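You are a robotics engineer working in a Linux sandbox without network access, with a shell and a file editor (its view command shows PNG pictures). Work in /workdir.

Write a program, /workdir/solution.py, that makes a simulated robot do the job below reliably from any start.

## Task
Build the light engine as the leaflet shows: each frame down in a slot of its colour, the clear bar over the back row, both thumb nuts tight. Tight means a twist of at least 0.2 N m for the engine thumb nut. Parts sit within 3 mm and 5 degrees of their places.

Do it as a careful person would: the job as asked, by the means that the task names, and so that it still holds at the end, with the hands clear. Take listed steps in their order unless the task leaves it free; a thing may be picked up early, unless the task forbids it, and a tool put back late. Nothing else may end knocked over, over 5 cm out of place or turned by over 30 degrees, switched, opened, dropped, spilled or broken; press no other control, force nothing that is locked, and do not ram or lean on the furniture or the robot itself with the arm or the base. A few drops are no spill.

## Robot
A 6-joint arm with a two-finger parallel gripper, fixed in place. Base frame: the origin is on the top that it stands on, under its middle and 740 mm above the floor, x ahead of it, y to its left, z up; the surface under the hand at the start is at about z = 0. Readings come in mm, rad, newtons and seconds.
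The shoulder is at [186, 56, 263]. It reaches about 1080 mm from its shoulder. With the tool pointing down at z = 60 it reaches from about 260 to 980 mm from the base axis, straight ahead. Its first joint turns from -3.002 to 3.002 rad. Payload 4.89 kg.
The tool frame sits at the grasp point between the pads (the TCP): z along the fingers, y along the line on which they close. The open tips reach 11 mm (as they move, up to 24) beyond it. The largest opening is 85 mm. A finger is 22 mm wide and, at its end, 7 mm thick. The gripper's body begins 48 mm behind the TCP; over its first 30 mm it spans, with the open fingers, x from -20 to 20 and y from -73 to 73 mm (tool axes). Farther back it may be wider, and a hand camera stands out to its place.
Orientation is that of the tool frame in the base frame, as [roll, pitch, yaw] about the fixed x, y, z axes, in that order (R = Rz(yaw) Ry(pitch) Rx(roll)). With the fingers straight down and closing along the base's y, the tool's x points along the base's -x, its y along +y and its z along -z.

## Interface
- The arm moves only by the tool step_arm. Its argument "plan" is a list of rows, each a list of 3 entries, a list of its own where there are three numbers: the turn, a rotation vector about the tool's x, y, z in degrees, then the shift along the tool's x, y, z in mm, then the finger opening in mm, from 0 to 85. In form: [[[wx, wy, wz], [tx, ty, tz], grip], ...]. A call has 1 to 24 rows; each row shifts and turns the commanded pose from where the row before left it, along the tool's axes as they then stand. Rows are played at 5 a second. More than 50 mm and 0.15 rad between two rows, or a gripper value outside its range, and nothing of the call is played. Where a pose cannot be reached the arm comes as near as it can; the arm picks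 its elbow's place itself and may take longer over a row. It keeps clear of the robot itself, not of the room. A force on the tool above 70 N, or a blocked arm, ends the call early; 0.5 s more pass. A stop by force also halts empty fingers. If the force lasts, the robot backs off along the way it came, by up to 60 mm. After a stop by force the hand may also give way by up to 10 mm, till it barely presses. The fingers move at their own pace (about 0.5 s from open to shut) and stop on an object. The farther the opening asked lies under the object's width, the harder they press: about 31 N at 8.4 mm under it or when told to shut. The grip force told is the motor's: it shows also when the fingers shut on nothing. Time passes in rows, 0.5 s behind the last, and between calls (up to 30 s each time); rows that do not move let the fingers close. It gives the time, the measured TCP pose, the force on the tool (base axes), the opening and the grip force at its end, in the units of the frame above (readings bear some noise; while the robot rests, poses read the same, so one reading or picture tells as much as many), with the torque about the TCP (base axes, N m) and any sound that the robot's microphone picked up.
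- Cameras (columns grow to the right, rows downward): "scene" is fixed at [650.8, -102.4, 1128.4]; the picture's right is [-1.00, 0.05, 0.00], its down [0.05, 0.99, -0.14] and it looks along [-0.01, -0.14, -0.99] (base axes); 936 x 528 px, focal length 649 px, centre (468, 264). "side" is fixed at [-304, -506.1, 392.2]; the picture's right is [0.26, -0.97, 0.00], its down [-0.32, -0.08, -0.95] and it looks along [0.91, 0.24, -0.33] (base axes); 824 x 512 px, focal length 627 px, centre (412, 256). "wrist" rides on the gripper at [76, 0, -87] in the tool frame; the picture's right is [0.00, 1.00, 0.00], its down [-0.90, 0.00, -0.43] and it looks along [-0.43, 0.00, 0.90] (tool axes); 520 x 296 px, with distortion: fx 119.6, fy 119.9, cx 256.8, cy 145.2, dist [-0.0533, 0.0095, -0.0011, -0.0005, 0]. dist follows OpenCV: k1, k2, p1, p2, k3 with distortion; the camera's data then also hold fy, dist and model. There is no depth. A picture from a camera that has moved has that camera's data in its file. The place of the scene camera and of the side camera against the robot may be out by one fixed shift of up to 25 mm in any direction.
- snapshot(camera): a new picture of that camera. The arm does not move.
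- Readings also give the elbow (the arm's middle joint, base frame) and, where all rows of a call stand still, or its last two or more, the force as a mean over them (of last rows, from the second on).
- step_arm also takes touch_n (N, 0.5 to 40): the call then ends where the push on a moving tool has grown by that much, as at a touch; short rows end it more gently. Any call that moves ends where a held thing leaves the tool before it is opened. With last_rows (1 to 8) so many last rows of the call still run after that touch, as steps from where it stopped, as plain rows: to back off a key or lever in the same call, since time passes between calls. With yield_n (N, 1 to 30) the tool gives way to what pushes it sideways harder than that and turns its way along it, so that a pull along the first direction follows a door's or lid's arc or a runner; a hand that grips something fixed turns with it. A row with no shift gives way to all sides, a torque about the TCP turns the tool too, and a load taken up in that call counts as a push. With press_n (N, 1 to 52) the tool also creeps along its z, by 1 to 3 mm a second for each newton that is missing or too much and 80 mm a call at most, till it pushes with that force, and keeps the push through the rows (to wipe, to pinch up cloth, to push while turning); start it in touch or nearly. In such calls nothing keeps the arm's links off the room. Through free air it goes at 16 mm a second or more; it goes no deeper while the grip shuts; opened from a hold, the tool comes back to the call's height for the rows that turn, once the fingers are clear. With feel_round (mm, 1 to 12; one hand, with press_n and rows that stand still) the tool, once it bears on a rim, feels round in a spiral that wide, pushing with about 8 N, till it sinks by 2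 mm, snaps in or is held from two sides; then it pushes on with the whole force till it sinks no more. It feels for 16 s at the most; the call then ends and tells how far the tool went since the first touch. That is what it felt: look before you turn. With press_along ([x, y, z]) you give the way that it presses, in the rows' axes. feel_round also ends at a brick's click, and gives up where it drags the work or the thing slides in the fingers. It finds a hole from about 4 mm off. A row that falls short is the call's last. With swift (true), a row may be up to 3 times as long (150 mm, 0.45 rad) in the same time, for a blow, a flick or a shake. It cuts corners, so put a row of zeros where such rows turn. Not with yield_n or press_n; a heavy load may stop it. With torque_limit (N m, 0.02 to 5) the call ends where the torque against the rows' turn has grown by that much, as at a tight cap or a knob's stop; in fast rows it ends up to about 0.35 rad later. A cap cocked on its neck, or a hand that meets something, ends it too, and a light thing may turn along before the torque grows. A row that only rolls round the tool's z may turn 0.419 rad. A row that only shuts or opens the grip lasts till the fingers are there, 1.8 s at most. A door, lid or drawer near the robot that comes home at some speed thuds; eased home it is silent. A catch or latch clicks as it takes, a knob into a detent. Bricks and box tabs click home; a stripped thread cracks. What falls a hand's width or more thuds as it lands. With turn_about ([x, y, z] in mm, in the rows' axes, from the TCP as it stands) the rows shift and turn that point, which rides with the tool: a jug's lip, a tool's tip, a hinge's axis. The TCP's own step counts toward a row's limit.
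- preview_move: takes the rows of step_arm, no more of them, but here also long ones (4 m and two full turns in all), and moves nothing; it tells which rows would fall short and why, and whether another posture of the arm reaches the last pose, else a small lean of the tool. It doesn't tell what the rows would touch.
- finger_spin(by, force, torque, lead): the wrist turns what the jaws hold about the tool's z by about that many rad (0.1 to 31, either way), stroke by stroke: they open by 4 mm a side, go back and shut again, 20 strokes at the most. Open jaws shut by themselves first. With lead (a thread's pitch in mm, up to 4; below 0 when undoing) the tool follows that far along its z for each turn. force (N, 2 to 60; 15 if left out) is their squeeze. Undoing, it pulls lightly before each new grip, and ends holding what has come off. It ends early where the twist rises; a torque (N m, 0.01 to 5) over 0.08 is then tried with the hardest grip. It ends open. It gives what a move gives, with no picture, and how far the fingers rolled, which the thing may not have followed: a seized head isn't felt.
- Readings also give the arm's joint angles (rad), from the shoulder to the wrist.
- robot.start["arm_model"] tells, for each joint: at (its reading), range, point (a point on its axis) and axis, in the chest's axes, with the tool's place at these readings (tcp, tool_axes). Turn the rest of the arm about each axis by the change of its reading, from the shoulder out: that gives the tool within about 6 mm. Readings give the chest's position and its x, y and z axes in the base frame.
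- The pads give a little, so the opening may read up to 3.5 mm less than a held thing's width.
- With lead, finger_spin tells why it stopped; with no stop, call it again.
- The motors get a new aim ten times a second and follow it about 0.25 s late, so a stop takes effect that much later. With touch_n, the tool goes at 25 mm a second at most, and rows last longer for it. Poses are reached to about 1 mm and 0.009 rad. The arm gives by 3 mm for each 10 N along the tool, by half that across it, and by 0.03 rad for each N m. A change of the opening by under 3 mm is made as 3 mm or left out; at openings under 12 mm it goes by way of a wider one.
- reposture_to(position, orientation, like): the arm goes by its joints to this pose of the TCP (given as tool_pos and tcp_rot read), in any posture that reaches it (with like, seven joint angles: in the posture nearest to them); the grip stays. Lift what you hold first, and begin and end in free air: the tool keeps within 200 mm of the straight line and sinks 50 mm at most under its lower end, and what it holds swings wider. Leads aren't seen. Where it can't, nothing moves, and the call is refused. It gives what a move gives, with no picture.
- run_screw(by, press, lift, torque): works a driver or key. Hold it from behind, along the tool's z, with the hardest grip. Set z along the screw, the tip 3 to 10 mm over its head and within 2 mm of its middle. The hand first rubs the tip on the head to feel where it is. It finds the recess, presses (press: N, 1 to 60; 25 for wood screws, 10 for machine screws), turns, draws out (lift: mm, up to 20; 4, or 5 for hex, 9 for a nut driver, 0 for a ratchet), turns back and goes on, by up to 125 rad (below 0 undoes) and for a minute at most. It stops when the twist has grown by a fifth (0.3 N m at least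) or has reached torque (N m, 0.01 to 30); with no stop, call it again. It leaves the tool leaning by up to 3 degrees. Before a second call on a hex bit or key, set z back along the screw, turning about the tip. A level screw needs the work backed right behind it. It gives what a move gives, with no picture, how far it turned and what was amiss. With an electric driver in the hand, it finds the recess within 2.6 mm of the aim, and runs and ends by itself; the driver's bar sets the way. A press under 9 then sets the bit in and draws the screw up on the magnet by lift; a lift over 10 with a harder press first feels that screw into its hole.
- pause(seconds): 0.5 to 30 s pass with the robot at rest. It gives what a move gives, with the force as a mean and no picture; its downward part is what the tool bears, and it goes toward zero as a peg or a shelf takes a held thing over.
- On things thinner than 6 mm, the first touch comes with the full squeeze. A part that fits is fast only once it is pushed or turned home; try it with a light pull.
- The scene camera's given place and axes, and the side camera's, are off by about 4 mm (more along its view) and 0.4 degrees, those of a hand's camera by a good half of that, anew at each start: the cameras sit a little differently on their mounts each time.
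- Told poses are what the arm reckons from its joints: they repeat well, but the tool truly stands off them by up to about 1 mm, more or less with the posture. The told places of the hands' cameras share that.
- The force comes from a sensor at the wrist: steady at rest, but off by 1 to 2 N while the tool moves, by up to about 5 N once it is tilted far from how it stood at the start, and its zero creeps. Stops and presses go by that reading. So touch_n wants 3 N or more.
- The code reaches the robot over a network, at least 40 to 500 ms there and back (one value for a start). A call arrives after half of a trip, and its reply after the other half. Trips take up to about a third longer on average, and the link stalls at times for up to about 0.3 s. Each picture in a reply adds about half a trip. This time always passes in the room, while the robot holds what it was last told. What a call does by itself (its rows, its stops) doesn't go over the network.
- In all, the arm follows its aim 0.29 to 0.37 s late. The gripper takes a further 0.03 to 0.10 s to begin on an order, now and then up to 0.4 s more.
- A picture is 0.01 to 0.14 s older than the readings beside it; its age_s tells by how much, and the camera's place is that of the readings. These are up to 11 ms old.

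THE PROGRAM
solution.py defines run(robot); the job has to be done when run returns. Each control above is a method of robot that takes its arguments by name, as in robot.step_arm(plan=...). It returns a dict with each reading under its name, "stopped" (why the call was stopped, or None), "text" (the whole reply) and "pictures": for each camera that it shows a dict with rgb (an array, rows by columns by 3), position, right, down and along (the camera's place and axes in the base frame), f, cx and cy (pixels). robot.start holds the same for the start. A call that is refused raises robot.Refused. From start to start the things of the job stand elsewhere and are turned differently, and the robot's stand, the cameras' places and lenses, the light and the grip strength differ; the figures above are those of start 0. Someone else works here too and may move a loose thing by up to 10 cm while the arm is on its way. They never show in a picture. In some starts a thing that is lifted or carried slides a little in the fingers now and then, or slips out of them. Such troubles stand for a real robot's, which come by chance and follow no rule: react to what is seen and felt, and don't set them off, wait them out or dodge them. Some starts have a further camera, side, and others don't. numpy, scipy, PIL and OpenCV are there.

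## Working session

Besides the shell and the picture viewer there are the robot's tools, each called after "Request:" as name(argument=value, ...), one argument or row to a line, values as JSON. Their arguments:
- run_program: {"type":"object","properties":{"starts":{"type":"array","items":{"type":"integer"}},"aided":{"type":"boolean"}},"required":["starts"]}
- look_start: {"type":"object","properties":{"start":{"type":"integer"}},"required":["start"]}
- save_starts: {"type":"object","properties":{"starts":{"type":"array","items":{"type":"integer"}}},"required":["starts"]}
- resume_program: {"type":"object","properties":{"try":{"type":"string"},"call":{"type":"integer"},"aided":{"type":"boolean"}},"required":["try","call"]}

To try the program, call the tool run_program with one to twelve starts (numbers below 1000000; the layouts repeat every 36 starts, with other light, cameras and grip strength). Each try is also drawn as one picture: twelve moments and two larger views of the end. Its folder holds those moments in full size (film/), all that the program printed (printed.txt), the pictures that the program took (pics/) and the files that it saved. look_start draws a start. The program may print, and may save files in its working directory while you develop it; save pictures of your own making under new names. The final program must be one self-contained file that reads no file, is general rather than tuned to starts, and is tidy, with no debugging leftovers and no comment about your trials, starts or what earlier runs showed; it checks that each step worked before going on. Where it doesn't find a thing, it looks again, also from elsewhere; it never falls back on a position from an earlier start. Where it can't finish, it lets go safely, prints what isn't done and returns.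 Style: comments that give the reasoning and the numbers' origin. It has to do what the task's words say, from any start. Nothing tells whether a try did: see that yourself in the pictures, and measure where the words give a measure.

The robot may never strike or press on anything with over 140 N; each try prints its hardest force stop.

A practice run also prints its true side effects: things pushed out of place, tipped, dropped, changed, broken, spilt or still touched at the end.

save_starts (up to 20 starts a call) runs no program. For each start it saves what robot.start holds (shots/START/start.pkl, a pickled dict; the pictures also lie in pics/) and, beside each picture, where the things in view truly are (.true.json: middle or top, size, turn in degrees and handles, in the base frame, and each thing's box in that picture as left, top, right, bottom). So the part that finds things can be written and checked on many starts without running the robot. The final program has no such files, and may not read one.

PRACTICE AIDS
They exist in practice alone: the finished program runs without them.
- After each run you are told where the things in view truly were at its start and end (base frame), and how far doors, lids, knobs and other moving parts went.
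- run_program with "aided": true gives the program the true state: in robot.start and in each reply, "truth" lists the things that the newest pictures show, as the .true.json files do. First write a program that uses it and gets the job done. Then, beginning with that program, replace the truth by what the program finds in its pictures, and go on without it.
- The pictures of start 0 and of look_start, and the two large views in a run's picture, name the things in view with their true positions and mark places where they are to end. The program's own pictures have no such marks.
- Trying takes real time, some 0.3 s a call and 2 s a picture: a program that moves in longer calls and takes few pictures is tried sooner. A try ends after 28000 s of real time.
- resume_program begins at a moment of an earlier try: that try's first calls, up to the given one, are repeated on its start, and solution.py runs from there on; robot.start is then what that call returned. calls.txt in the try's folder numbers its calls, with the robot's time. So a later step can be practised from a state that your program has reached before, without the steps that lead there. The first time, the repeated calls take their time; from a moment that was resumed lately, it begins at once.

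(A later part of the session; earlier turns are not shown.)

```bash
cd /workdir; cat src/sight.py src/fallen.py
```

```text
from world import *

# ---------------------------------------------------------------------------------------------
# Finding things in pictures.
# ---------------------------------------------------------------------------------------------

# Colours as they look once a picture is balanced so that the table has its own.
PAINT = {name: np.array(rgb, np.float32) for name, rgb in {
    'table': (150, 175, 152), 'plate': (140, 140, 146), 'deck': (98, 98, 101), 'label': (185, 185, 178),
    'guide': (28, 29, 28), 'stud': (120, 120, 120), 'red': (135, 55, 52), 'green': (62, 110, 68), 'blue': (52, 72, 122),
    'brown': (88, 73, 64), 'yellow': (215, 185, 78), 'purple': (120, 88, 160), 'orange': (205, 118, 66),
    'teal': (70, 148, 143), 'pink': (186, 128, 142), 'white': (187, 192, 181)}.items()}
TABLE = PAINT['table']
FRAME_COLOURS = tuple(sorted({colour for colour, *_ in SLOTS}))


def whole(view):
    return 0, 0, view.w, view.h


def ground(view, z=0.0):
    """Where the ray of each pixel meets the height z; far away for rays that don't point down."""
    x, y = view.rays(1)
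    d = np.dstack([x, y, np.ones_like(x)]) @ view.T[:3, :3].T
    return view.T[:3, 3] + d * ((z - view.T[2, 3]) / np.minimum(d[..., 2:], -1e-3))


def off_colour(image, colour, dim, bright):
    """How far pixels are from a colour that may be lit more or less brightly."""
    light = (image * colour).sum(-1) / np.maximum((colour * colour).sum(-1), 1.0)
    return np.linalg.norm(image - np.clip(light, dim, bright)[..., None] * colour, axis=-1)


def balance(view, world):
    """Evens out colour cast, exposure and uneven light, by the table's colour round each pixel, and
    adds the bare table that shows to what is known of its extent."""
    floor = ground(view)
    bare = world.near_engine(floor) & (view.valid > 0) & (render(view, world.bodies(), whole(view), 1)[0] == 0)
    soft = blur(view.rgb, 0.7)
    tone = np.median(soft[bare], axis=0)
    weight = (bare & (off_colour(soft, tone, 0.75, 1.3) < 8)).astype(np.float32)
    local = (smooth(soft * weight[..., None], 24) + 0.01 * tone) / (smooth(weight, 24)[..., None] + 0.01)
    view.rgb = view.rgb * TABLE / local
    world.widen_bench(floor[cv2.erode(weight, np.ones((9, 9), np.uint8)) > 0])
    view.bench = world.on_bench(floor)


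def strange(view, bodies):
    """For each pixel, from 0 to 1: it shows something that is neither the table nor one of the bodies."""
    label, depth, faces, _ = render(view, bodies, whole(view), 1)
    image, weight = blur(view.rgb, 0.6), view.valid + 1e-3
    for _ in range(2):
        sums = np.stack([np.bincount(label.ravel(), (image[..., c] * weight).ravel(), len(faces)) for c in range(3)], 1)
        colours = (sums / (np.bincount(label.ravel(), weight.ravel(), len(faces))[:, None] + 1e-6)).astype(np.float32)
        colours[0] = TABLE
        weight = view.valid / (1 + ((image - colours[label]) ** 2).sum(2) / 30 ** 2) + 1e-3
    # The table's hue is true to 2 levels and shadows take up to a quarter of its light; painted
    # and shiny things vary more.
    bare = cv2.erode((label == 0).astype(np.uint8), np.ones((3, 3), np.uint8)) > 0
    expected = blur(colours[label], 1.0)
    odd = np.where(bare, off_colour(image, expected, 0.72, 1.2) / 5 - 1, off_colour(image, expected, 0.65, 1.5) / 10 - 1.2)
    return np.clip(odd, 0, 1), label, depth


def likeness(view, paint):
    """For each pixel, from 0 to 1: its colour could be that paint's."""
    image = blur(view.rgb, 0.6)
    brass = np.clip((image[..., 0] - image[..., 2]) / (image[..., 0] + 20) * 6 - 1, 0, 1) * (image[..., 0] > 0.9 * image[..., 1])
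    black = np.clip((95 - image.max(2)) / 20, 0, 1)
    if paint in FRAME_COLOURS:
        # Faces that the lamps don't reach are darker and lack a white sheen of some 30 levels.
        off = np.minimum(off_colour(image, PAINT[paint], 0.6, 1.4), off_colour(image, PAINT[paint] - 30, 0.25, 1.3))
        return np.clip(2 - off / (5 + 0.035 * image.sum(2)), 0, 1)
    return {'brass': brass, 'black': black, 'flange': 1 - black}.get(paint, 1 - brass)


def telling(solids):
    """The solids whose look can be foretold, each with the name that likeness() knows its paint by."""
    named = [(s, s.paint.strip('.')) for s in solids]
    return [(s, name if name in FRAME_COLOURS + ('brass', 'black', 'flange') else 'grey')
            for s, name in named if name not in ('pane', 'label', 'hole', 'ribbon')]


class Evidence:
    """What a view shows beyond the known bodies. Unless the thing sought may lie anywhere, only the bare table counts."""

    def __init__(self, view, bodies, anywhere=False):
        self.view, self.known = view, {}
        self.odd, label, self.depth = strange(view, bodies)
        self.bare = cv2.erode((label == 0).astype(np.uint8), np.ones((3, 3), np.uint8)) > 0
        self.counts = view.valid * (view.bench | (label > 0) if anywhere else view.bench & self.bare)

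    def marks(self, paint):
        """+1 where a thing of that paint shows, -1 where it surely isn't, 0 where nothing can be told."""
        if paint not in self.known:
            like = likeness(self.view, paint)
            self.known[paint] = (self.odd * like - np.where(self.bare, 1 - self.odd * (1 + like) / 2, (1 - self.odd) * (1 - like))) * self.counts
        return self.known[paint]

    def strike(self, T, solids):
        """A thing has been found here, so these pixels tell nothing more."""
        covered = (render(self.view, [(T, solids)], whole(self.view), 1)[0] > 0).astype(np.uint8)
        self.counts, self.known = self.counts * (1 - cv2.dilate(covered, np.ones((3, 3), np.uint8))), {}


class Silhouette:
    """Compares a shape's outline, paint by paint, with the evidence of one or more views."""

    def __init__(self, solids, evidence):
        solids, names = zip(*telling(solids))
        paints = sorted(set(names))
        shapes = [outline(s) for s in solids]
        self.points, self.ends = np.concatenate(shapes), np.cumsum([len(s) for s in shapes])[:-1]
        self.middles, self.codes = np.array([s.T[:3, 3] for s in solids]), [paints.index(n) + 1 for n in names]
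        self.centre = (self.points.min(0) + self.points.max(0)) / 2
        self.views = [e.view for e in evidence]
        self.marks = [np.array([np.max([e.marks(p) for p in paints], 0)] + [e.marks(p) for p in paints]) for e in evidence]

    def draw(self, T, margin):
        """For each view: which pixels the shape covers, and the marks there (outside it, those of any of its paints)."""
        for view, marks in zip(self.views, self.marks):
            uv = view.project(apply(T, self.points))
            x0, y0 = np.clip(uv.min(0) - margin, 0, (view.w - 1, view.h - 1)).astype(int)
            x1, y1 = np.clip(uv.max(0) + margin + 2, (x0 + 1, y0 + 1), (view.w, view.h)).astype(int)
            mask = np.zeros((y1 - y0, x1 - x0), np.uint8)
            shapes = np.split(np.round(8 * (uv - (x0, y0))).astype(np.int32), self.ends)
            for k in np.argsort(-np.linalg.norm(apply(T, self.middles) - view.T[:3, 3], axis=1)):
                cv2.fillConvexPoly(mask, cv2.convexHull(shapes[k]), self.codes[k], shift=3)
            yield mask > 0, np.choose(mask, marks[:, y0:y1, x0:x1])

    def gain(self, T):
        return sum(float(marks[inside].sum()) for inside, marks in self.draw(T, 0))

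    def share(self, T):
        """From 0 to 1: the outline is filled, and nothing is left over round it."""
        good = bad = 0.0
        for inside, marks in self.draw(T, 6):
            far, near = (cv2.dilate(inside.astype(np.uint8), np.ones((k, k), np.uint8)) for k in (11, 3))
            good += np.maximum(marks[inside], 0).sum()
            bad += (0.5 - np.minimum(marks[inside], 0.5)).sum() / 1.5 + np.maximum(marks[far > near], 0).sum()
        return good / (good + bad + 5)

    def climb(self, T, steps, rounds=3):
        """Moves T uphill by ever smaller steps: shifts (mm) along the base axes and turns (degrees) about them."""
        best, moves = self.gain(T), np.diag(steps)[np.flatnonzero(steps)]
        for _ in range(rounds):
            for _ in range(12):
                middle = apply(T, self.centre)
                tries = [pose(middle + d[:3], rot(np.radians(d[3:]))) @ pose(-middle) @ T for d in np.r_[moves, -moves]]
                gains = [self.gain(t) for t in tries]
                if max(gains) <= best:
                    break
                best, T = max(gains), tries[int(np.argmax(gains))]
            moves = moves / 2
        return T

    def patches(self, k=0):
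        """The marked patches of a view: (pixel at the middle, count of pixels)."""
        _, _, stats, middles = cv2.connectedComponentsWithStats((self.marks[k][0] > 0.3).astype(np.uint8))
        return [(m, s[cv2.CC_STAT_AREA]) for m, s in zip(middles[1:], stats[1:]) if s[cv2.CC_STAT_AREA] >= 20]

    def standing(self, pixel, yaws):
        """The upright pose on the table, near a pixel of the first view, whose outline fits best: (share, pose)."""
        middle = ray_point(self.views[0], pixel, self.centre[2])
        tries = sorted((pose(middle, rot_z(yaw)) @ pose(-self.centre) for yaw in yaws), key=self.gain)[-3:]
        step = max(4.0, np.ptp(self.points, axis=0).max() / 25)
        T = max((self.climb(T, (step, step, 0, 0, 0, 8)) for T in tries), key=self.gain)
        return self.share(T), T


def fit(views, others, solids, T, spread, pivot=None, softs=(1.5, 1, 0.5, 0, 0), margin=8):
    """Moves a body from T until its drawing matches the views. `spread` is how far it may be off (mm and
    degrees) along and about the axes of `pivot`. Gives the pose and the last Match of each view."""
    start = pose(T[:3, 3]) if pivot is None else pivot
    shape, P = placed(inv(start) @ T, solids), start
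    firm = np.diag(1 / (np.maximum(spread, 1e-3) * ([1.0] * 3 + [np.pi / 180] * 3)) ** 2)
    for soften in softs:
        H, g, matches = firm.copy(), -firm @ offset(start, P), []
        for view in views:
            window = view.window(P, shape, margin + 2 * soften)
            if min(window[2] - window[0], window[3] - window[1]) > 8:
                matches.append(Match(view, [(P, shape)] + others, window, 2 if soften > 1 else 3, soften))
                h, b = matches[-1].normal(0)
                H, g = H + h / 9, g + b / 9    # neighbouring pixels err alike, so about one in nine counts
        P = nudged(P, np.linalg.solve(H, g))
    return P @ inv(start) @ T, matches


def misfit(views, others, solids, poses, margin=4):
    """For each pose of a body, how much of the views is left unexplained, and on how many pixels it
    shows; all are judged on the same pixels. A pose of None leaves the body out."""
    results = np.zeros((len(poses), 2))
    for view in views:
        window = view.window(pose(), [s for T in poses if T is not None for s in placed(T, solids)], margin)
        if min(window[2] - window[0], window[3] - window[1]) > 8:
            for row, T in zip(results, poses):
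                match = Match(view, [(pose(), []) if T is None else (T, solids)] + others, window, 2)
                row += match.loss, match.pixels_of(0)
    return results


def presence(views, others, solids, T):
    """What a body explains in the views, for each of its pixels: 0.5 or more where it really is, and
    about 0 or less where it isn't."""
    (there, pixels), (gone, _) = misfit(views, others, solids, [T, None], 3)
    return (gone - there) / (pixels + 20)


def sample(view, X, image):
    uv = view.project(X).astype(np.float32)
    return cv2.remap(image, uv[..., 0], uv[..., 1], cv2.INTER_LINEAR)


def find_engine(view, around, reach, turns):
    """Correlates the engine's plan with the picture laid flat on the deck's height; gives (score, pose)."""
    step, half = 4.0, np.array([188, 112])
    X = np.dstack(np.meshgrid(*(np.arange(-h, h + 0.1, step / 3) for h in half), [0.0]))
    plan = np.tile(TABLE, X.shape[:2] + (1,))
    for s in sorted(engine_shape(), key=lambda s: s.T[2, 3] + s.half[2]):
        plan[np.all(np.abs(apply(inv(s.T), X)[..., :2]) < s.half[:2], axis=2)] = PAINT[s.paint.strip('.')]
    plan = blur(plan, 2)[::3, ::3]
    xs, ys = (np.arange(-h - reach, h + reach + 0.1, step) for h in half)
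    X, image, found = np.dstack(np.meshgrid(xs, ys, [DECK])), blur(view.rgb, 1.0), []
    image[view.valid == 0] = image.mean((0, 1))
    for turn in turns:
        T = around @ flat(0, 0, 0, turn)
        _, score, _, (i, j) = cv2.minMaxLoc(cv2.matchTemplate(sample(view, apply(T, X), image), plan, cv2.TM_CCOEFF_NORMED))
        found.append((score, T @ flat(xs[i] + half[0], ys[j] + half[1])))
    return max(found, key=lambda f: f[0])


def ray_point(view, pixel, z):
    x, y = (r[int(round(pixel[1])), int(round(pixel[0]))] for r in view.rays(1))
    d = view.T[:3, :3] @ (x, y, 1)
    return view.T[:3, 3] + d * (z - view.T[2, 3]) / min(d[2], -1e-3)


def spot(view, world, wanted, but=()):
    """Looks for things that stand upright on the bare table; the best match takes its patch, then the
    next best. Gives their poses. True matches share 0.7 or more of their outline with the marks."""
    evidence = Evidence(view, world.bodies(but))
    found, tried, left = {}, {}, list(wanted)
    while left:
        offers = []
        for thing in {t.name: t for t in reversed(left)}.values():
            solids = thing.solids + [box('grey', (-18, 18), (P[1, 3] - 3, P[1, 3] + 3), (6, 46)) for P in POCKETS if thing.name == 'rack']
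            shape = Silhouette(solids, [evidence])
            for pixel, count in shape.patches():
                key = (thing.name, count, *pixel)
                if key not in tried:
                    size = next(shape.draw(flat(*ray_point(view, pixel, 10)[:2]), 0))[0].sum()
                    if 0.3 * size < count < 25 * size:
                        tried[key] = shape.standing(pixel, range(0, {'nut': 1, 'lens': 360}.get(thing.name, 180), 15))
                if key in tried:
                    offers.append((*tried[key], thing, solids))
        share, T, thing, solids = max(offers, key=lambda offer: offer[0], default=(0, None, None, None))
        if share < 0.68:
            break
        found[thing] = T
        left.remove(thing)
        evidence.strike(T, solids)
    return found


def find_leaflet(view, world):
    """The leaflet stands on the table behind the engine; None if it doesn't show there."""
    shape = Silhouette(world.leaflet.solids, [Evidence(view, world.bodies([world.leaflet]))])
    tries = [world.engine.T @ flat(x, y, 0, yaw) for x in range(-200, 201, 50) for y in range(110, 300, 40) for yaw in (-15, 0, 15)]
    T = shape.climb(max(tries, key=shape.gain), (24, 24, 0, 0, 0, 6), 5)
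    inside, marks = next(shape.draw(T, 0))
    return T if (marks[inside] > 0).sum() > 0.6 * (marks[inside] != 0).sum() + 200 else None


def top_colour(matches, paint):
    """The mean colour that Matches found on their first body's top faces of one paint."""
    faces = [(m.area[k], m.colours[k]) for m in matches for k, face in enumerate(m.faces) if face == (0, paint, 2)]
    return sum((area * colour for area, colour in faces), np.zeros(3)) / (sum(area for area, _ in faces) + 1e-6)


def colour_miss(colour, name):
    """How far a colour is from a paint, for its brightness."""
    return off_colour(colour, PAINT[name], 0.55, 1.45) / (20 + np.linalg.norm(colour))


def label_side(view, T):
    """Along which way of the fan's y its label faces: -1 or 1, or 0 if the view shows neither hub well.
    The label reads about 130 and the bare hub about 15."""
    eye = apply(inv(T), view.T[:3, 3]) - (0, 0, 20)
    side = np.sign(eye[1])
    hub = apply(T, [[(x, 6 * side, 20 + z) for x in (-3, 0, 3)] for z in (-3, 0, 3)])
    if abs(eye[1]) < 0.3 * np.linalg.norm(eye) or sample(view, hub, view.valid).min() < 1:
        return 0
    return side if sample(view, hub, view.rgb).mean() > 60 else -side


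def rod(a, b, radius):
    z = (b - a) / np.linalg.norm(b - a)
    x = np.cross(z, np.eye(3)[np.argmin(np.abs(z))])
    x /= np.linalg.norm(x)
    return Solid('arm.', pose((a + b) / 2, np.c_[x, np.cross(z, x), z]), (2 * radius, 2 * radius, np.linalg.norm(b - a) + 1.6 * radius), True)


def leave_out(view, bodies, grow):
    """From now on the pixels that show these bodies don't count, nor `grow` pixels round them."""
    hidden = (render(view, bodies, whole(view), 1)[0] > 0).astype(np.uint8)
    view.valid = view.valid * (1 - cv2.dilate(hidden, cv2.getStructuringElement(cv2.MORPH_ELLIPSE, (2 * grow + 1,) * 2)))
from sight import *

# ---------------------------------------------------------------------------------------------
# Finding a part that has fallen: it may lie any way up, and on or against anything.
# ---------------------------------------------------------------------------------------------

@functools.lru_cache(None)
def points_of(kind):
    """A few hundred points that fill a part evenly, from its middle."""
    points, gap = [], min(kind.radius / 4, 14)
    for s, _ in telling(kind.solids):
        axes = [np.linspace(-1, 1, int(2 * h / gap + 1.5) + 1) for h in s.half]
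        X = np.stack(np.meshgrid(*axes), -1).reshape(-1, 3)
        if s.round:
            X[:, :2] /= np.maximum(np.hypot(X[:, 0], X[:, 1]), 1)[:, None]
        points.append(apply(s.T, X * s.half))
    return np.concatenate(points) - kind.centre


class Volume:
    """The marks that several views give for a kind of part, summed at a grid of points over the table."""

    def __init__(self, kind, views, bodies, lo, hi, step):
        self.kind, self.step = kind, step
        axes = [np.arange(a, b, step) for a, b in zip((*lo, step / 2), (*hi, 100))]
        self.X = np.stack(np.meshgrid(*axes, indexing='ij'), -1)
        self.top = skyline(bodies, self.X[:, :, 0, :2])
        rows = self.X.reshape(len(self.X), -1, 3)
        self.marks, self.seen = np.zeros((2,) + self.X.shape[:3], np.float32)
        for view in views:
            evidence = Evidence(view, bodies, anywhere=True)
            marks = np.max([evidence.marks(paint) for paint in {name for _, name in telling(kind.solids)}], 0)
            if step > 4:
                marks = cv2.dilate(marks, np.ones((3, 3), np.uint8))    # a thin part mustn't slip through a coarse grid
            clear = apply(inv(view.T), rows)[..., 2] < sample(view, rows, evidence.depth) + step
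            self.marks += (clear * sample(view, rows, marks)).reshape(self.marks.shape)
            self.seen += (clear * sample(view, rows, evidence.counts)).reshape(self.marks.shape)

    def peaks(self, near):
        """The points round which the views agree best that there is such a part, best first."""
        height = self.X[..., 2] - cv2.dilate(self.top, np.ones((3, 3), np.uint8))[..., None]
        agreed = np.maximum(self.marks / (self.seen + 0.5) - 0.35, 0) * (height < 45)
        size = min(self.kind.radius, 40) / 2 / self.step
        score = blur(agreed.sum(2).astype(np.float32), size)
        score /= 1 + (np.linalg.norm(self.X[:, :, 0, :2] - near[:2], axis=2) / 200) ** 2
        tops = np.argwhere((score == cv2.dilate(score, np.ones((9, 9), np.uint8))) & (score > 0.01))
        return [np.r_[self.X[i, j, 0, :2], min(self.top[i, j], 30) + 10] for i, j in sorted(tops, key=lambda t: -score[tuple(t)])]

    def landings(self, turns, count):
        """Lets the part down at every place of the grid, in each of the turns; gives the poses that
        cover most marks, no two alike."""
        points, (nx, ny, nz) = points_of(self.kind), self.marks.shape
        rim = int(self.kind.radius / self.step) + 2
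        places = (np.arange(rim, nx - rim)[:, None] * ny + np.arange(rim, ny - rim)).ravel()
        # The grid is coarse, so a wall counts only from one step in.
        top, marks = cv2.erode(self.top, np.ones((3, 3), np.uint8)).ravel(), self.marks.reshape(-1, nz)
        found, poses = [], []
        for R in turns:
            d = points @ R.T
            cells = places[:, None] + np.round(d[:, :2] / self.step).astype(int) @ (ny, 1)
            z = (top[cells] - d[:, 2]).max(1)
            score = marks[cells, np.clip((z[:, None] + d[:, 2]) / self.step, 0, nz - 1).astype(int)].mean(1)
            k = np.argmax(score)
            found.append((score[k], pose((*self.X[:, :, 0].reshape(-1, 3)[places[k], :2], z[k]), R) @ pose(-self.kind.centre)))
        for _, T in sorted(found, key=lambda f: -f[0]):
            if len(poses) < count and all(self.kind.apart(T, P) > self.kind.radius / 3 for P in poses):
                poses.append(T)
        return poses


def twins(kind, T):
    """The poses in which a part fills nearly the same room as at T, but lies another way round."""
    hull = points_of(kind) + kind.centre
    middle, size = (hull.min(0) + hull.max(0)) / 2, np.ptp(hull, axis=0)
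    found = [T]
    for R in Rotation.create_group('O').as_matrix():
        P = T @ pose(middle, R) @ pose(-middle)
        if np.abs(np.abs(R) @ size - size).max() < 6.5 and all(kind.apart(P, Q) > 3 for Q in found):
            found.append(P)
    return found[1:]


def rested(kind, T, others):
    """T moved up or down to rest on what lies under it. What rises over a point by more than 4 mm stands beside it."""
    X = apply(T, points_of(kind) + kind.centre)
    sunk = skyline(others, X[:, :2]) - X[:, 2]
    lowest = X[:, 2] < X[:, 2].min() + 2
    return lifted(T, sunk[(sunk < 0) | (lowest & (sunk < 4))].max(initial=-X[:, 2].min()))


def locate(kind, views, others, point, places):
    """The pose of a fallen part near a point, from close views. `places` are poses that it may have
    dropped into, such as pockets."""
    reach, step = 1.7 * kind.radius + 8, max(2.0, kind.radius / 30)
    volume = Volume(kind, views, others, point[:2] - reach, point[:2] + reach, step)
    level, free, guided = (6, 6, 0, 0, 0, 12), (6, 6, 3, 12, 12, 12), (1, 1, 1, 0, 0, 1)

    def settled(T, spread, softs):
        T = T if spread is guided else rested(kind, T, others)
        return fit(views, others, kind.solids, T, spread, pose(apply(T, kind.centre)), softs)[0], spread

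    def ranked(tries):
        # Leaning has three more ways to suit the pictures than lying level, so it has to suit them clearly better.
        # So has a frame on its head, which is rare and from above looks much like an upright one.
        loss = misfit(views, others, kind.solids, [T for T, _ in tries] + [None])[:, 0]
        gain = (loss[-1] - loss[:-1]) * [0.88 ** ((spread is free) + int(kind.name in FRAME_COLOURS and T[2, 2] < -0.97)) for T, spread in tries]
        return [tries[k] for k in np.argsort(-gain)]

    # The bar is too long to tumble in a fall: it lands with its handle up, and at most leans on something.
    tumbles, yaws, dice = kind.name != 'bar', np.arange(0, 360, min(10, 250 / kind.radius)), np.random.default_rng(0)
    flats = volume.landings([rot_z(yaw) @ R for R in (RESTS if tumbles else RESTS[:1]) for yaw in yaws], 5 if tumbles else 2)
    turns = (Rotation.random(2500, dice).as_matrix() if tumbles else
             [T[:3, :3] @ rot(lean) for T in flats for lean in dice.normal(0, (0.4, 0.15, 0.1), (700, 3))])
    tries = [(T, level) for T in flats] + [(T, free) for T in flats[:2] + volume.landings(turns, 7 if tumbles else 4)]
    tries += [(T, guided) for T in places if np.linalg.norm((apply(T, kind.centre) - point)[:2]) < 45]
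    tries = ranked([settled(T, spread, (3, 2, 2, 1)) for T, spread in tries])[:3]
    tries += [(P, spread) for T, spread in tries[:2] if tumbles for P in twins(kind, T)]
    tries = ranked([settled(T, spread, (2, 1, 0.5, 0)) for T, spread in tries])
    T, spread = tries[0]
    if spread is free:
        # A lean of a few degrees may be none at all.
        up = T[2, :3]
        face = np.eye(3)[np.argmax(np.abs(up))] * np.sign(up[np.argmax(np.abs(up))])
        upright = T @ pose(kind.centre, rot(np.cross(face, up))) @ pose(-kind.centre)
        T, spread = ranked([settled(T, free, (0.5, 0, 0)), settled(upright, level, (1, 0.5, 0))])[0]
    return max((T @ S for S in kind.turns), key=lambda P: round(P[2, 2], 2))
```

```bash
cd /workdir; cat src/plan.py; cat dev.py drop.py cfg.py; cat lg.sh f.sh
```

```text
from world import *

# ---------------------------------------------------------------------------------------------
# Choosing grips and routes.
# ---------------------------------------------------------------------------------------------

CRUISE = 60.0    # everything that moves keeps this height on its way: no loose part stands taller than 56 mm
LIFT = 45.0      # a part is drawn straight up by this much, out of any pocket and past its neighbours
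STEEPEST = 68.0  # degrees that the hand can lean before its wrist comes too near the table
UP = pose((0, 0, LIFT))


class Grips:
    """Every way to hold a kind of part: the tool's pose G in the part's frame, the width between the
    pads and a cost."""

    def __init__(self, kind):
        rows = []
        for pinch in kind.pinches:
            weight = apply(inv(pinch.T), kind.centre)[[0, 2]]
            for turn in np.radians(np.arange(0, 360, 7.5)):
                axes = np.array([[np.cos(turn), np.sin(turn)], [np.sin(turn), -np.cos(turn)]])
                (a, b), (a0, b0) = axes @ pinch.bear.T, axes @ weight
                sides, depths = a0 + np.arange(-24, 25, 3.0), b.min() + np.r_[3.5:7.5, 7.5:38:2]

                def under_pad(points, value=1.0):
                    a, b = axes @ points.T
                    return ((np.abs(a - sides[:, None]) < 11) * value) @ ((b < depths[:, None]) & (b > depths[:, None] - 37.5)).T

                area = under_pad(pinch.bear)
                mid_a, mid_b = (under_pad(pinch.bear, c) / np.maximum(area, 1) for c in (a, b))
                # A good hold is large, lies in the middle of the pad and near the part's own middle.
                cost = (pinch.cost + 3 * np.maximum(1 - area / pinch.area, 0) + 0.05 * np.abs(mid_a - sides[:, None])
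                        + 0.03 * np.abs(mid_a - a0) + 0.01 * np.abs(mid_b - b0))
                usable = area > np.minimum(0.3 * pinch.area, 45)
                if pinch.spare is not None:
                    usable &= under_pad(pinch.spare) == 0
                frame = pinch.T @ pose(R=rot([0, np.pi - turn, 0]))
                for i, j in zip(*np.nonzero(usable & (cost < cost.min() + 3.2))):
                    G = frame @ pose((-sides[i], 0, depths[j] - tip(pinch.width)))
                    rows += [(G @ S, pinch.width, cost[i, j]) for S in HALF_TURN]
        self.G, self.width, self.cost = (np.array(column) for column in zip(*rows))
        self.own = Boxes([(pose(), kind.solids)])

    def widest(self, g):
        """By how much the jaws can open from a grip with no other piece of the part in the hand's way; 0 if not at all."""
        def is_clear(slack):
            return self.own.gaps(hand_boxes(self.width[g] + slack, self.width[g] + 2), self.G[g], 3).min() > 0.3
        return max(itertools.takewhile(is_clear, (6, 10, 14)), default=0)


@functools.lru_cache(None)
def grips_of(kind):
    return Grips(kind)


@functools.lru_cache(None)
def hand_boxes(opening, shut=None):
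    return Boxes([(pose(), hand_shape(opening, shut))])


def tilt_of(T):
    """Degrees between the fingers and straight down."""
    return np.degrees(np.arccos(np.clip(-T[..., 2, 2], -1, 1)))


def lean_cost(tilt):
    return 0.025 * tilt + 0.0004 * tilt ** 2


@functools.lru_cache(None)
def hand_points(width):
    """Points on the hand as it comes down round a part of that width, denser on the pads."""
    solids = hand_shape(width + 6, width)
    return np.concatenate([apply(s.T, (HULL if k < 2 else CORNERS) * s.half) for k, s in enumerate(solids)])


class Stance:
    """The hand round a part: tool pose, the opening with which it comes and goes, and a cost."""

    def __init__(self, T, opening, cost):
        self.T, self.opening, self.cost = T, opening, cost
        self.clear = None    # the pose from which it comes in a straight line, and to which it goes back


class Move:
    """One transfer: the grip G and its width, where it is taken and where it is let go."""

    def __init__(self, G, width, pick, place):
        self.G, self.width, self.pick, self.place = G, width, pick, place
        self.target = place.T @ inv(G)    # the part's pose at the end
        self.above = None                 # the tool pose from which it is aimed and lowered


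class Obstacles(Boxes):
    """All that stands about. The leaflet's prop can't be seen, so for the hand the room behind it counts as filled."""

    def __init__(self, bodies, leaflet):
        super().__init__(bodies + ([] if leaflet is None else [(leaflet, leaflet_shape(260))]))
        self.seen = Boxes(bodies)


class Planner:
    def __init__(self, world, kin):
        self.world, self.kin = world, kin
        self.barred = []    # tool poses that the robot has declined or where the hand met something

    def obstacles(self, but=()):
        return Obstacles(self.world.bodies(but), self.world.leaflet.T)

    def arm_is_clear(self, T, obstacles):
        """The links beyond the shoulder keep off the mast, and 10 mm from the table and from all that stands on it."""
        a, b, radius = (np.array(column) for column in zip(*self.kin.links(T)[2:]))
        X = a + (b - a) * np.linspace(0, 1, 15)[:, None, None]
        room = np.minimum(obstacles.seen.distances(X.reshape(-1, 3)).min(1).reshape(X.shape[:2]), X[..., 2]) - 10
        return bool(np.all(np.minimum(room, np.linalg.norm((X - MAST.T[:3, 3])[..., :2], axis=2) - MAST.half[0]) > radius))

    def is_free(self, T, body, obstacles, margin=8.0, floor=CRUISE - 4):
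        return (self.kin.reaches(T) and body.heights(T).min() > floor and obstacles.gaps(body, T, margin + 1).min() > margin
                and self.arm_is_clear(T, obstacles))

    def is_open(self, T, obstacles):
        """The arm gets there and LIFT above it, and nothing within 20 mm and 10 degrees is barred."""
        return (self.kin.reaches(T) and self.kin.reaches(lifted(T, LIFT)) and self.arm_is_clear(T, obstacles) and not any(
            np.linalg.norm(T[:3, 3] - B[:3, 3]) < 20 and np.trace(T[:3, :3].T @ B[:3, :3]) > 2.97 for B in self.barred))

    def stance(self, T, width, widest, obstacles, exits=(UP,)):
        """How the hand fits round a part with the tool at T, coming along one of the exits; None if it doesn't."""
        best = None
        for slack in range(6, widest + 1, 4):
            hand = hand_boxes(width + slack, width)
            # The table's height is known better than the places of the things on it.
            gap = min(obstacles.gaps(hand, T, 6).min(), 2 * hand.heights(T).min() + 0.5)
            if gap < 1.5:
                break
            cost = 0.06 * (6 - min(gap, 6)) ** 2 + 0.01 * (14 - slack) ** 2
            if best is None or cost < best.cost:
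                best = Stance(T, width + slack, cost)
        if best is None or not self.is_open(T, obstacles):
            return None
        best.cost += lean_cost(tilt_of(T))
        ways = (E for E in exits if self.kin.reaches(E @ T) and self.gap_along(E, T, hand_boxes(best.opening), obstacles) > 1.5)
        best.clear = next((E @ T for E in ways), None)
        return None if best.clear is None else best

    def gap_along(self, E, T, body, obstacles):
        """The least gap that a body keeps as it is shifted from T by E, and then lifted on."""
        way = [pose(f * E[:3, 3]) @ T for f in (0.2, 0.45, 0.7, 1)] + [lifted(E @ T, 35)]
        return min(obstacles.gaps(body, P, 3).min() for P in way)

    def exits(self, part, obstacles):
        """The shifts by which a part is best drawn from where it lies: straight up, unless it would catch on something."""
        slants = [UP] + [pose(rot_z(yaw) @ (aside, 0, LIFT)) for aside in (20, 45) for yaw in range(0, 360, 45)]
        gaps = np.minimum([self.gap_along(E, part.T, grips_of(part.kind).own, obstacles) for E in slants], 0.6)
        return [slants[k] for k in np.argsort(-gaps, kind='stable')[:5] if gaps[k] > gaps.max() - 1]

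    def stances(self, poses, now, *how):
        """Up to three stances among tool poses, tried in the order of how little the wrist has to roll."""
        roll = self.kin.to_wrist(now)[5]
        poses = sorted(poses, key=lambda T: abs(self.kin.to_wrist(T)[5] - roll) + lean_cost(tilt_of(T)))
        tries = (self.stance(T, *how) for T in poses[:16])
        return list(itertools.islice(filter(None, tries), 3))

    def sift(self, part, poses, steepest, among=True):
        """A quick test of the grips for each pose of a part, against the heights of what stands round
        it: the cost of the hand's lean, or infinity where the hand can't come down."""
        grips, poses = grips_of(part.kind), np.array([T @ S for T in poses for S in part.kind.turns])
        poses = poses[np.unique(np.round(poses, 3) + 0.0, axis=0, return_index=True)[1]]
        lo, hi = poses[:, :2, 3].min(0) - 170, poses[:, :2, 3].max(0) + 170
        top = skyline(self.world.bodies([part]), np.dstack(np.meshgrid(*map(np.arange, lo, hi, (2, 2)), indexing='ij')))
        top = cv2.erode(top, np.ones((2, 2), np.uint8))
        costs = np.full((len(poses), len(grips.G)), np.inf)
        for row, T in zip(costs, poses):
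            tilts = np.degrees(np.arccos(np.clip(-grips.G[:, :3, 2] @ T[2, :3], -1, 1)))
            for width in set(grips.width):
                chosen = np.flatnonzero((tilts < steepest) & (grips.width == width) & among)
                tools = T @ grips.G[chosen]
                X = hand_points(width) @ tools[:, :3, :3].transpose(0, 2, 1) + tools[:, None, :3, 3]
                i, j = np.moveaxis(np.clip((X[..., :2] - lo) / 2 + 1, 0, np.array(top.shape) - 1).astype(int), -1, 0)
                chosen = chosen[np.all(X[..., 2] > top[i, j] + 0.5, axis=1)]
                row[chosen] = lean_cost(tilts[chosen])
        return poses, costs

    def transfer(self, part, goals, now, steepest):
        """The best Move that takes a part from where it lies to one of the goal poses, where the hand
        may lean by `steepest` degrees; None if there is none."""
        grips, obstacles = grips_of(part.kind), self.obstacles([part])
        starts, ups = self.sift(part, [part.T], STEEPEST)
        ends, downs = self.sift(part, goals, steepest, np.isfinite(ups).any(0))
        bound = grips.cost + ups.min(0) + downs.min(0)
        best, least, budget, known, exits = None, np.inf, 600, {}, self.exits(part, obstacles)

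        def is_open(T):
            """Remembered for like poses, since many grips differ by a few mm only."""
            key = np.round(T[:3] * (20, 20, 20, 1 / 15)).astype(int).tobytes()
            if key not in known:
                known[key] = self.is_open(T, obstacles)
            return known[key]

        for g in np.argsort(bound):
            if bound[g] >= least - 0.02 or budget <= 0:
                break
            G, width = grips.G[g], grips.width[g]
            options = [list(filter(is_open, poses[np.isfinite(costs[:, g])] @ G)) for poses, costs in ((starts, ups), (ends, downs))]
            widest = grips.widest(g) if all(options) else 0
            if widest:
                budget -= 1 if best is None else 6
                picks = self.stances(options[0], now, width, widest, obstacles, exits)
                places = picks and self.stances(options[1], picks[0].T, width, widest, obstacles)
                for pick, place in itertools.product(picks, places):
                    rolls = [self.kin.to_wrist(T)[5] for T in (now, pick.T, place.T)]
                    cost = grips.cost[g] + pick.cost + place.cost + 0.02 * np.abs(np.diff(rolls)).sum()
                    if cost < least:
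                        best, least = Move(inv(part.T) @ pick.T, width, pick, place), cost
        return best

    def free_spots(self, part, near):
        """Places (x, y) on the bare table, well within reach, with most room round them and not far to go."""
        world = self.world
        X = np.dstack(np.meshgrid(*map(np.arange, world.bench.min(0), world.bench.max(0), (30, 30)), [0.0])).reshape(-1, 3)
        out = np.linalg.norm((X - self.kin.base)[:, :2], axis=1)
        X = X[world.on_bench(X, 60) & (out > 400) & (out < 740)]
        room = self.obstacles([part]).distances(X + (0, 0, 15)).min(1)
        cost = (np.linalg.norm(X - near, axis=1) + np.linalg.norm(X - world.engine.T[:3, 3], axis=1)
                - 15 * np.minimum(room, part.kind.radius + 80))
        spots = []
        for p in X[np.argsort(cost), :2]:
            if len(spots) < 3 and all(np.linalg.norm(p - q) > 120 for q in spots):
                spots.append(p)
        return spots

    def table_poses(self, part, rests):
        """Poses in which a part lies on one of the rests at a free spot, 25 mm or more from all else."""
        obstacles, own, spots = self.obstacles([part]), grips_of(part.kind).own, self.free_spots(part, part.middle())
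        poses = [part.kind.lying(rot_z(yaw) @ R, *p) for p in spots for R in rests for yaw in range(0, 360, 45)]
        return [T for T in poses if obstacles.gaps(own, T, 26).min() > 25]

    def half_way(self, part):
        """The poses on a part's other steady faces from which the arm can set it upright in one move."""
        grips, obstacles, found = grips_of(part.kind), self.obstacles([part]), []
        poses, uprights = self.table_poses(part, [R for R in RESTS[1:] if part.kind.is_steady(R)]), self.table_poses(part, RESTS[:1])
        if poses and uprights:
            down = self.sift(part, uprights[:1], STEEPEST)[1].min(0)
            for T, up in zip(*self.sift(part, poses, STEEPEST, np.isfinite(down))):
                cost = grips.cost + up + down
                if any(np.isfinite(cost[g]) and self.is_open(T @ grips.G[g], obstacles) for g in np.argsort(cost)[:6]):
                    found.append(T)
        return found

    def raised(self, T, body, height, pull=0):
        """T lifted until the body's lowest point has that height, and drawn towards the middle of the
        arm's range (560 mm out) by `pull`, or by as much more as brings it within reach."""
        T = lifted(T, max(0.0, height - body.heights(T).min()))
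        out = np.r_[(T[:3, 3] - self.kin.base)[:2], 0]
        far = np.linalg.norm(out)
        tries = (pose(out / far * np.clip(560 - far, -d, d)) @ T for d in range(pull, 260, 10))
        return next((P for P in tries if self.kin.reaches(P)), T)

    def route(self, A, B, body, obstacles):
        """The corners of the lowest clear way from A to B: up, across and down. None if there is none."""
        def is_clear(P, Q, *limits):
            return all(self.is_free(T, body, obstacles, *limits) for T in self.kin.way(P, Q, 12, 0.08))

        if is_clear(A, B):
            return [B]
        for height, pull in sorted(itertools.product(CRUISE + np.arange(0, 330, 15), (0, 50, 100)), key=lambda t: t[0] + 1.4 * t[1]):
            a, b = self.raised(A, body, height, pull), self.raised(B, body, height, pull)
            if self.is_free(a, body, obstacles) and is_clear(a, b) and is_clear(A, a, 0.5, 0) and is_clear(b, B, 0.5, 0):
                return [a, b, B]
        return None
# ---- development only: tracing and saved pictures ----
import pickle, time as _time, os as _os
np.set_printoptions(suppress=True, precision=1, linewidth=220)
_N = [0]
_LOG = open('log.txt', 'w')
def _say(*a):
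    print(*a, file=_LOG, flush=True)
def _p(T):
    if T is None: return 'None'
    return '(%.1f %.1f %.1f y%.1f u%.1f)' % (*T[:3, 3], yaw_of(T), np.degrees(np.arccos(np.clip(T[2, 2], -1, 1))))
def _fmt(x):
    if isinstance(x, np.ndarray) and x.shape == (4, 4): return _p(x)
    if isinstance(x, np.ndarray) and x.size < 10: return str(x)
    if isinstance(x, Thing): return '<%s %s>' % (x.name, _p(x.T))
    if isinstance(x, Kind): return x.name
    if isinstance(x, Move): return 'Move(w%.0f %s o%.0f -> %s o%.0f %s)' % (x.width, _p(x.pick.T), x.pick.opening, _p(x.place.T), x.place.opening, 'engine' if x.target[2, 3] > 11 and x.target[2, 2] > .99 else 'table')
    if isinstance(x, (list, tuple)): return '[' + ' '.join(_fmt(y) for y in x[:16]) + ']'
    if isinstance(x, dict): return '{' + ' '.join('%s:%s' % (_fmt(k), _fmt(v)) for k, v in x.items()) + '}'
    if isinstance(x, (float, np.floating)): return '%.2f' % x
    if isinstance(x, (bool, int, str, np.bool_, type(None))): return str(x)
    return type(x).__name__
_D = [0]
def _trace(owner, name):
    f = owner[name] if isinstance(owner, dict) else getattr(owner, name)
    def g(*a, **k):
        _say('  ' * _D[0] + '>', name, ' '.join(_fmt(x) for x in a if not isinstance(x, (Rig, World, Planner))))
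        _D[0] += 1; t = _time.process_time()
        try: r = f(*a, **k)
        finally: _D[0] -= 1
        _say('  ' * _D[0] + '<', name, _fmt(r), '[%.1fs]' % (_time.process_time() - t))
        return r
    if isinstance(owner, dict): owner[name] = g
    else: setattr(owner, name, g)
class _Spy:
    def __init__(s, robot): s._r = robot; s.start = robot.start; s.Refused = robot.Refused; s.n = 0
    def __getattr__(s, name):
        f = getattr(s._r, name)
        def g(**k):
            s.n += 1
            r = f(**k); s.last = r
            if name == 'preview_move':
                if 'would fall short' in r: _say('  ' * _D[0] + '#%d preview' % s.n, r['text'][:170].replace('\n', ' '))
                return r
            if name != 'snapshot':
                extra = ','.join('%s%s' % (a[:2], b) for a, b in k.items() if a not in ('plan', 'press_along'))
                _say('  ' * _D[0] + '#%d %s %s rows%d t%.0f' % (s.n, name[:4], extra or '', len(k.get('plan', [])), r['time']), _p(tool_pose(r)), 'F', np.array(r['ft_force']), 'w%.1f' % r['width'],
                     ('STOP ' + r['stopped'].replace('stopped in row', '').replace('the force on the tool changed', 'TOUCH')[:40]) if r['stopped'] else '', r.get('fingers rolled', ''), r.get('sound', '') or r.get('sounds', ''), r['text'][:260].replace('\n', ' ') if 'feel_round' in k else '')
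            return r
        return g
def state_of(job):
    w = job.world
    return dict(engine=w.engine.T, leaflet=w.leaflet.T, racks=[r.T for r in w.racks], bench=w.bench, mount=job.mount, scene=job.scene,
                parts=[{**{k: v for k, v in p.__dict__.items() if k not in ('kind', 'solids', 'rack', 'seat')}, 'rack': w.racks.index(p.rack) if p.rack else None} for p in w.parts],
                held=w.parts.index(job.held) if job.held else None, G=job.G, T=job.arm.T, width=job.arm.width, opening=job.arm.opening)
_view = Rig.view
def _view_saved(self, camera='wrist'):
    v = _view(self, camera); _N[0] += 1
    pickle.dump(dict(picture=dict(self.robot.last['pictures'][camera]), camera=camera, state=state_of(self), call=self.robot.n), open('view%03d.pkl' % _N[0], 'wb'))
    _say('  ' * _D[0] + '#%d VIEW %d %s' % (self.robot.n, _N[0], camera))
    return v
Rig.view = _view_saved
for _c in (Survey, Job):
    for _n, _f in list(vars(_c).items()):
        if callable(_f) and _n not in ('descend', 'retreat', '__init__', 'ways_on', 'sweep', 'unplaced', 'note', 'settle_rack', 'align', 'build'): _trace(_c, _n)
def _note(name, f, args):
    def g(*a, **k):
        r = f(*a, **k)
        if r is not None and not (isinstance(r, dict) and not r): _say('  ' * _D[0] + '=', name, *[_fmt(a[i]) for i in args], _fmt(r))
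        return r
    return g
spot = _note('spot', spot, ()); presence = _note('presence', presence, (3,)); label_side = _note('label', label_side, ()); top_colour = _note('colour', top_colour, ())
Volume.peaks = _note('peaks', Volume.peaks, ())
_route = Planner.route
def _route2(self, A, B, *a):
    r = _route(self, A, B, *a)
    if r is None: _say('  ' * _D[0] + '= NOROUTE', _p(A), _p(B))
    return r
Planner.route = _route2
_aim = Job.aim
def _aim2(self, move, *a):
    r = _aim(self, move, *a); target = move.target
    if r is None: return r
    _say('  ' * _D[0] + '= aim-nominal', (r - target @ self.G)[:3, 3], np.degrees(Rotation.from_matrix(r[:3, :3] @ (target @ self.G)[:3, :3].T).as_rotvec()))
    return r
Job.aim = _aim2
_run = run
def run(robot):
    pickle.dump({k: v for k, v in robot.start.items() if k not in ('pictures', 'truth')}, open('start.pkl', 'wb'))
    _run(_Spy(robot))
# ---- development only: lets parts fall on purpose, and goes on after a failure ----
_rng = np.random.default_rng()
_todo = {}
_travel = Rig.travel
def _travel2(self, goal):
    part = self.held
    if part and _todo.get(id(part), 0) > 0:
        _todo[id(part)] -= 1
        corners = self.planner.route(self.arm.T, goal, self.body(), self.planner.obstacles())
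        poses = [T for A, B in zip([self.arm.T] + corners, corners) for T in self.kin.way(A, B, 30.0)]
        k = _rng.integers(0, len(poses)) + 1
        while k > 20:
            self.arm.play(poses[:10]); poses = poses[10:]; k -= 10
        rows = self.arm.rows(poses[:k + 2])
        for row in rows[k - 1:]: row[2] = min(85.0, self.arm.width + 14)
        self.arm.load = None
        self.arm.read(self.robot.step_arm(plan=rows))
        _say('DROPPED', part.name, _p(self.arm.T))
        self.arm.grip(0)
        raise Slip
    return _travel(self, goal)
Rig.travel = _travel2
_install = Job.install
def _install2(self, part):
    k = self.world.parts.index(part)
    if k not in ONLY: return
    _todo.setdefault(id(part), int(_rng.random() < DROP.get(part.name, DROP['*'])))
    t = self.robot.last.get('time'); n = self.robot.n
    try:
        _install(self, part)
        _say('RESULT', k, part.name, 'ok', self.robot.n - n)
    except Failure as e:
        _say('RESULT', k, part.name, 'FAILED', e); print('FAILED', k, e)
        if self.held: self.held = None; self.arm.grip(60)
        if part.T is None or part.rack or part.fitted: part.T = None; part.rack = None; part.fitted = False
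        part.tumbled = True
Job.install = _install2
_tighten = Job.tighten
Job.tighten = lambda self, nut: _tighten(self, nut) if nut.fitted else True
_sf = Job.stands_fitted
_df = Job.doubtful
Job.doubtful = lambda self, parts: _df(self, [p for p in parts if p.fitted])
ONLY=range(20); DROP={'*':0.35,'prism':.6,'fan':.6,'lens':.6,'bar':.4,'nut':.4}
#!/bin/bash
# lg.sh RUN.START part-index [sed range]: the log of one part's install, short
d=runs/$(printf %03d ${1%.*})_start${1#*.}
awk -v k="$2" '/^ *> install/{c++} c==k' $d/log.txt | grep -vE "> (refresh|aim|stands_fitted|choose|inspect|pick|place|lower)|< (refresh|aim)" | sed 's/^ *//; s/ step  rows/ r/; s/ t[0-9]* (/ (/; s/  */ /g; s/\[[0-9.]*s\]//' | cut -c1-${W:-170} | sed -n "${3:-p}"
#!/bin/bash
# f.sh RUN.START k [n]: very short log of one install
W=${W:-135} ./lg.sh $1 $2 | grep -vE "^#[0-9]+ (r|VIEW)|^. advance|^. search|^. after_slip|^< inspect True|^< examine True|^< lower True|^> examine|to15 rows|aim-nominal \[ ?-?[01]\.[0-9]? " | sed 's/ step / /; s/TOUCH by as much.*/T/; s/ rows[0-9]*//; s/\.[0-9]\([ )]\)/\1/g' | awk '!(/^< choose/ && p ~ /^= presence/){print} {p=$0}' | head -${3:-60}
```

```bash
cd /workdir; cat dl.py ds.py ex.py loc.py; ls runs | tail -32 | tr '\n' ' '; grep -c "< stands_fitted" runs/02[456]*/log.txt | tr '\n' ' '; grep -h "< stands_fitted" runs/026*/log.txt | awk '{print $3}' | sort | uniq -c
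```

```text
import sys,glob,pickle,time; sys.path.insert(0,'/workdir/src')
from job import *
from mont import mont
cv2.setNumThreads(1)
np.set_printoptions(suppress=True,precision=2,linewidth=200)
DEG=np.array([1,1,1,57.3,57.3,57.3])
def rundir(r): return glob.glob('/workdir/runs/%03d_*'%r)[0] if isinstance(r,int) else '/workdir/runs/%03d_start%s'%(int(r.split('.')[0]),r.split('.')[1])
class Fake:
    def snapshot(s,camera): return {'pictures':{camera:s.picture}}
def restore(j,st):
    w=j.world;w.engine.T=st['engine'];w.leaflet.T=st['leaflet'];w.bench=st['bench'];j.mount=st['mount'];j.scene=st['scene'] if 'scene' in st else st['fixed'].get('scene')
    for r,T in zip(w.racks,st['racks']): r.T=T
    for p,d in zip(w.parts,st['parts']):
        p.__dict__.update(d);p.rack=None if d['rack'] is None else w.racks[d['rack']]
    j.held=None if st['held'] is None else w.parts[st['held']];j.G=st['G'];j.arm.T=st['T'];j.arm.width=st['width'];j.arm.opening=st['opening']
def raw(r,n): return pickle.load(open(rundir(r)+'/view%03d.pkl'%n,'rb'))
def load(r,n,j=None):
    d=raw(r,n)
    if j is None:
        f=Fake();f.start=pickle.load(open(rundir(r)+'/start.pkl','rb'));j=Job(f)
    restore(j,d['state']);j.robot.picture=d['picture']
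    return j,j.view(d['camera'])
def P(T): return 'None' if T is None else '(%.1f %.1f %.1f y%.1f u%.1f)' % (*T[:3, 3], yaw_of(T), np.degrees(np.arccos(np.clip(T[2, 2], -1, 1))))
def draw(v,bodies,k=3,win=None,edges=True):
    win=win or whole(v);x0,y0,x1,y1=win
    im=cv2.resize(np.clip(v.rgb[y0:y1,x0:x1],0,255).astype(np.uint8),None,fx=k,fy=k,interpolation=cv2.INTER_CUBIC)
    if edges:
        lab=render(v,bodies,win,k)[0];e=np.zeros(lab.shape,bool);e[1:]|=lab[1:]!=lab[:-1];e[:,1:]|=lab[:,1:]!=lab[:,:-1]
        im[e]=(im[e]*0.4+np.array((255,0,255))*0.6)
        m=cv2.resize(v.valid[y0:y1,x0:x1],None,fx=k,fy=k,interpolation=cv2.INTER_NEAREST)==0;im[m]=im[m]//2+np.array((0,0,60),np.uint8)
    return im[:,:,::-1].copy()
from dl import *
from ex import examines
import re
def pose_after(r,e):
    """the pose that an examine gave, from the next saved view's state"""
    for n in range(e['views'][-1]+1,e['views'][-1]+3):
        try: T=raw(r,n)['state']['parts'][e['k']]['T']
        except Exception: return None
        if T is not None: return T
def views_of(r,e):
    j=None;vs=[]
    for n in e['views']:
        j,v=load(r,n,j)
        if j.world.leaflet.T is not None: leave_out(v,[(j.world.leaflet.T,j.world.leaflet.solids)],3)
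        balance(v,j.world);vs.append(v)
    return j,vs
RUNS=['26.%d'%s for s in (1,2,5,6,9,11,16,17,19,20)]
import re,glob,sys
def examines(r):
    """(install index, name, point, views, pose text, presence) of each examine in a run's log"""
    d='/workdir/runs/%03d_start%s'%(int(r.split('.')[0]),r.split('.')[1]);k=-1;out=[];cur=None
    for l in open(d+'/log.txt'):
        l=l.strip()
        if l.startswith('> install'): k+=1
        if m:=re.match(r'> examine <(\w+) .*\[(.*)\]',l): cur=dict(k=k,name=m.group(1),point=list(map(float,m.group(2).split())),views=[],pose=None,pres=None)
        if cur:
            if m:=re.match(r'#\d+ VIEW (\d+)',l): cur['views'].append(int(m.group(1)))
            if m:=re.match(r'= presence (\(.*\)) (\S+)',l): cur['pose'],cur['pres']=m.group(1),float(m.group(2))
            if l.startswith('< examine'): out.append(cur);cur=None
    return out
if __name__=='__main__':
    for e in examines(sys.argv[1]):
        if len(sys.argv)<3 or e['k']==int(sys.argv[2]): print(e['k'],e['name'],e['point'],e['views'],e['pose'],e['pres'])
from ds import *
# loc.py RUN.START:k:i ... : locate again
def again(a):
    r,k,i=a.split(':')[:3];e=[e for e in examines(r) if e['k']==int(k)][int(i)]
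    j,vs=views_of(r,e);w=j.world;part=w.parts[e['k']];part.T=None;t=time.time()
    pockets=w.empty_pockets() if part.name in FRAME_COLOURS else []
    seats=[w.engine.T@p.seat for p in w.parts if p.kind is part.kind or {p.name,part.name}<=set(FRAME_COLOURS)]
    T=locate(part.kind,vs,w.bodies(),np.array(e['point']),[P for _,P in pockets]+seats)
    print(a,part.name,e['pose'],e['pres'],'->',P(T),T[2,:3],'%.2f'%presence(vs,w.bodies(),part.solids,T),'%.0fs'%(time.time()-t),flush=True)
    part.T=T;part.tumbled=True
    return j,vs,part
if __name__=='__main__':
    ims=[];S=int(__import__('os').environ.get('S',380))
    for a in sys.argv[1:]:
        j,vs,part=again(a)
        for v in vs[:2]:
            win=v.window(part.T,part.solids,14);v.rgb=255*(v.rgb/255)**0.7
            im=draw(v,[(part.T,part.solids)],5,win);k=S/max(im.shape[:2]);im=cv2.resize(im,None,fx=k,fy=k,interpolation=cv2.INTER_AREA)
            ims.append(cv2.copyMakeBorder(im,0,S-im.shape[0],0,S-im.shape[1],cv2.BORDER_CONSTANT))
    mont(ims,'v/a.png',4,1)
016_start12 017_start48 018_start7 019_start7 020_start7 021_start0 021_start12 021_start14 021_start25 021_start3 021_start9 022_start14 023_start3 024_start0 024_start10 024_start12 024_start14 024_start16 024_start21 024_start25 024_start9 025_start16 026_start1 026_start11 026_start16 026_start17 026_start19 026_start2 026_start20 026_start5 026_start6 026_start9 runs/024_start0/log.txt:36 runs/024_start10/log.txt:32 runs/024_start12/log.txt:32 runs/024_start14/log.txt:34 runs/024_start16/log.txt:40 runs/024_start21/log.txt:42 runs/024_start25/log.txt:12 runs/024_start9/log.txt:31 runs/026_start1/log.txt:53 runs/026_start11/log.txt:14 runs/026_start16/log.txt:61 runs/026_start17/log.txt:59 runs/026_start19/log.txt:53 runs/026_start2/log.txt:51 runs/026_start20/log.txt:39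 runs/026_start5/log.txt:54 runs/026_start6/log.txt:59 runs/026_start9/log.txt:53      56 False
    440 True
```

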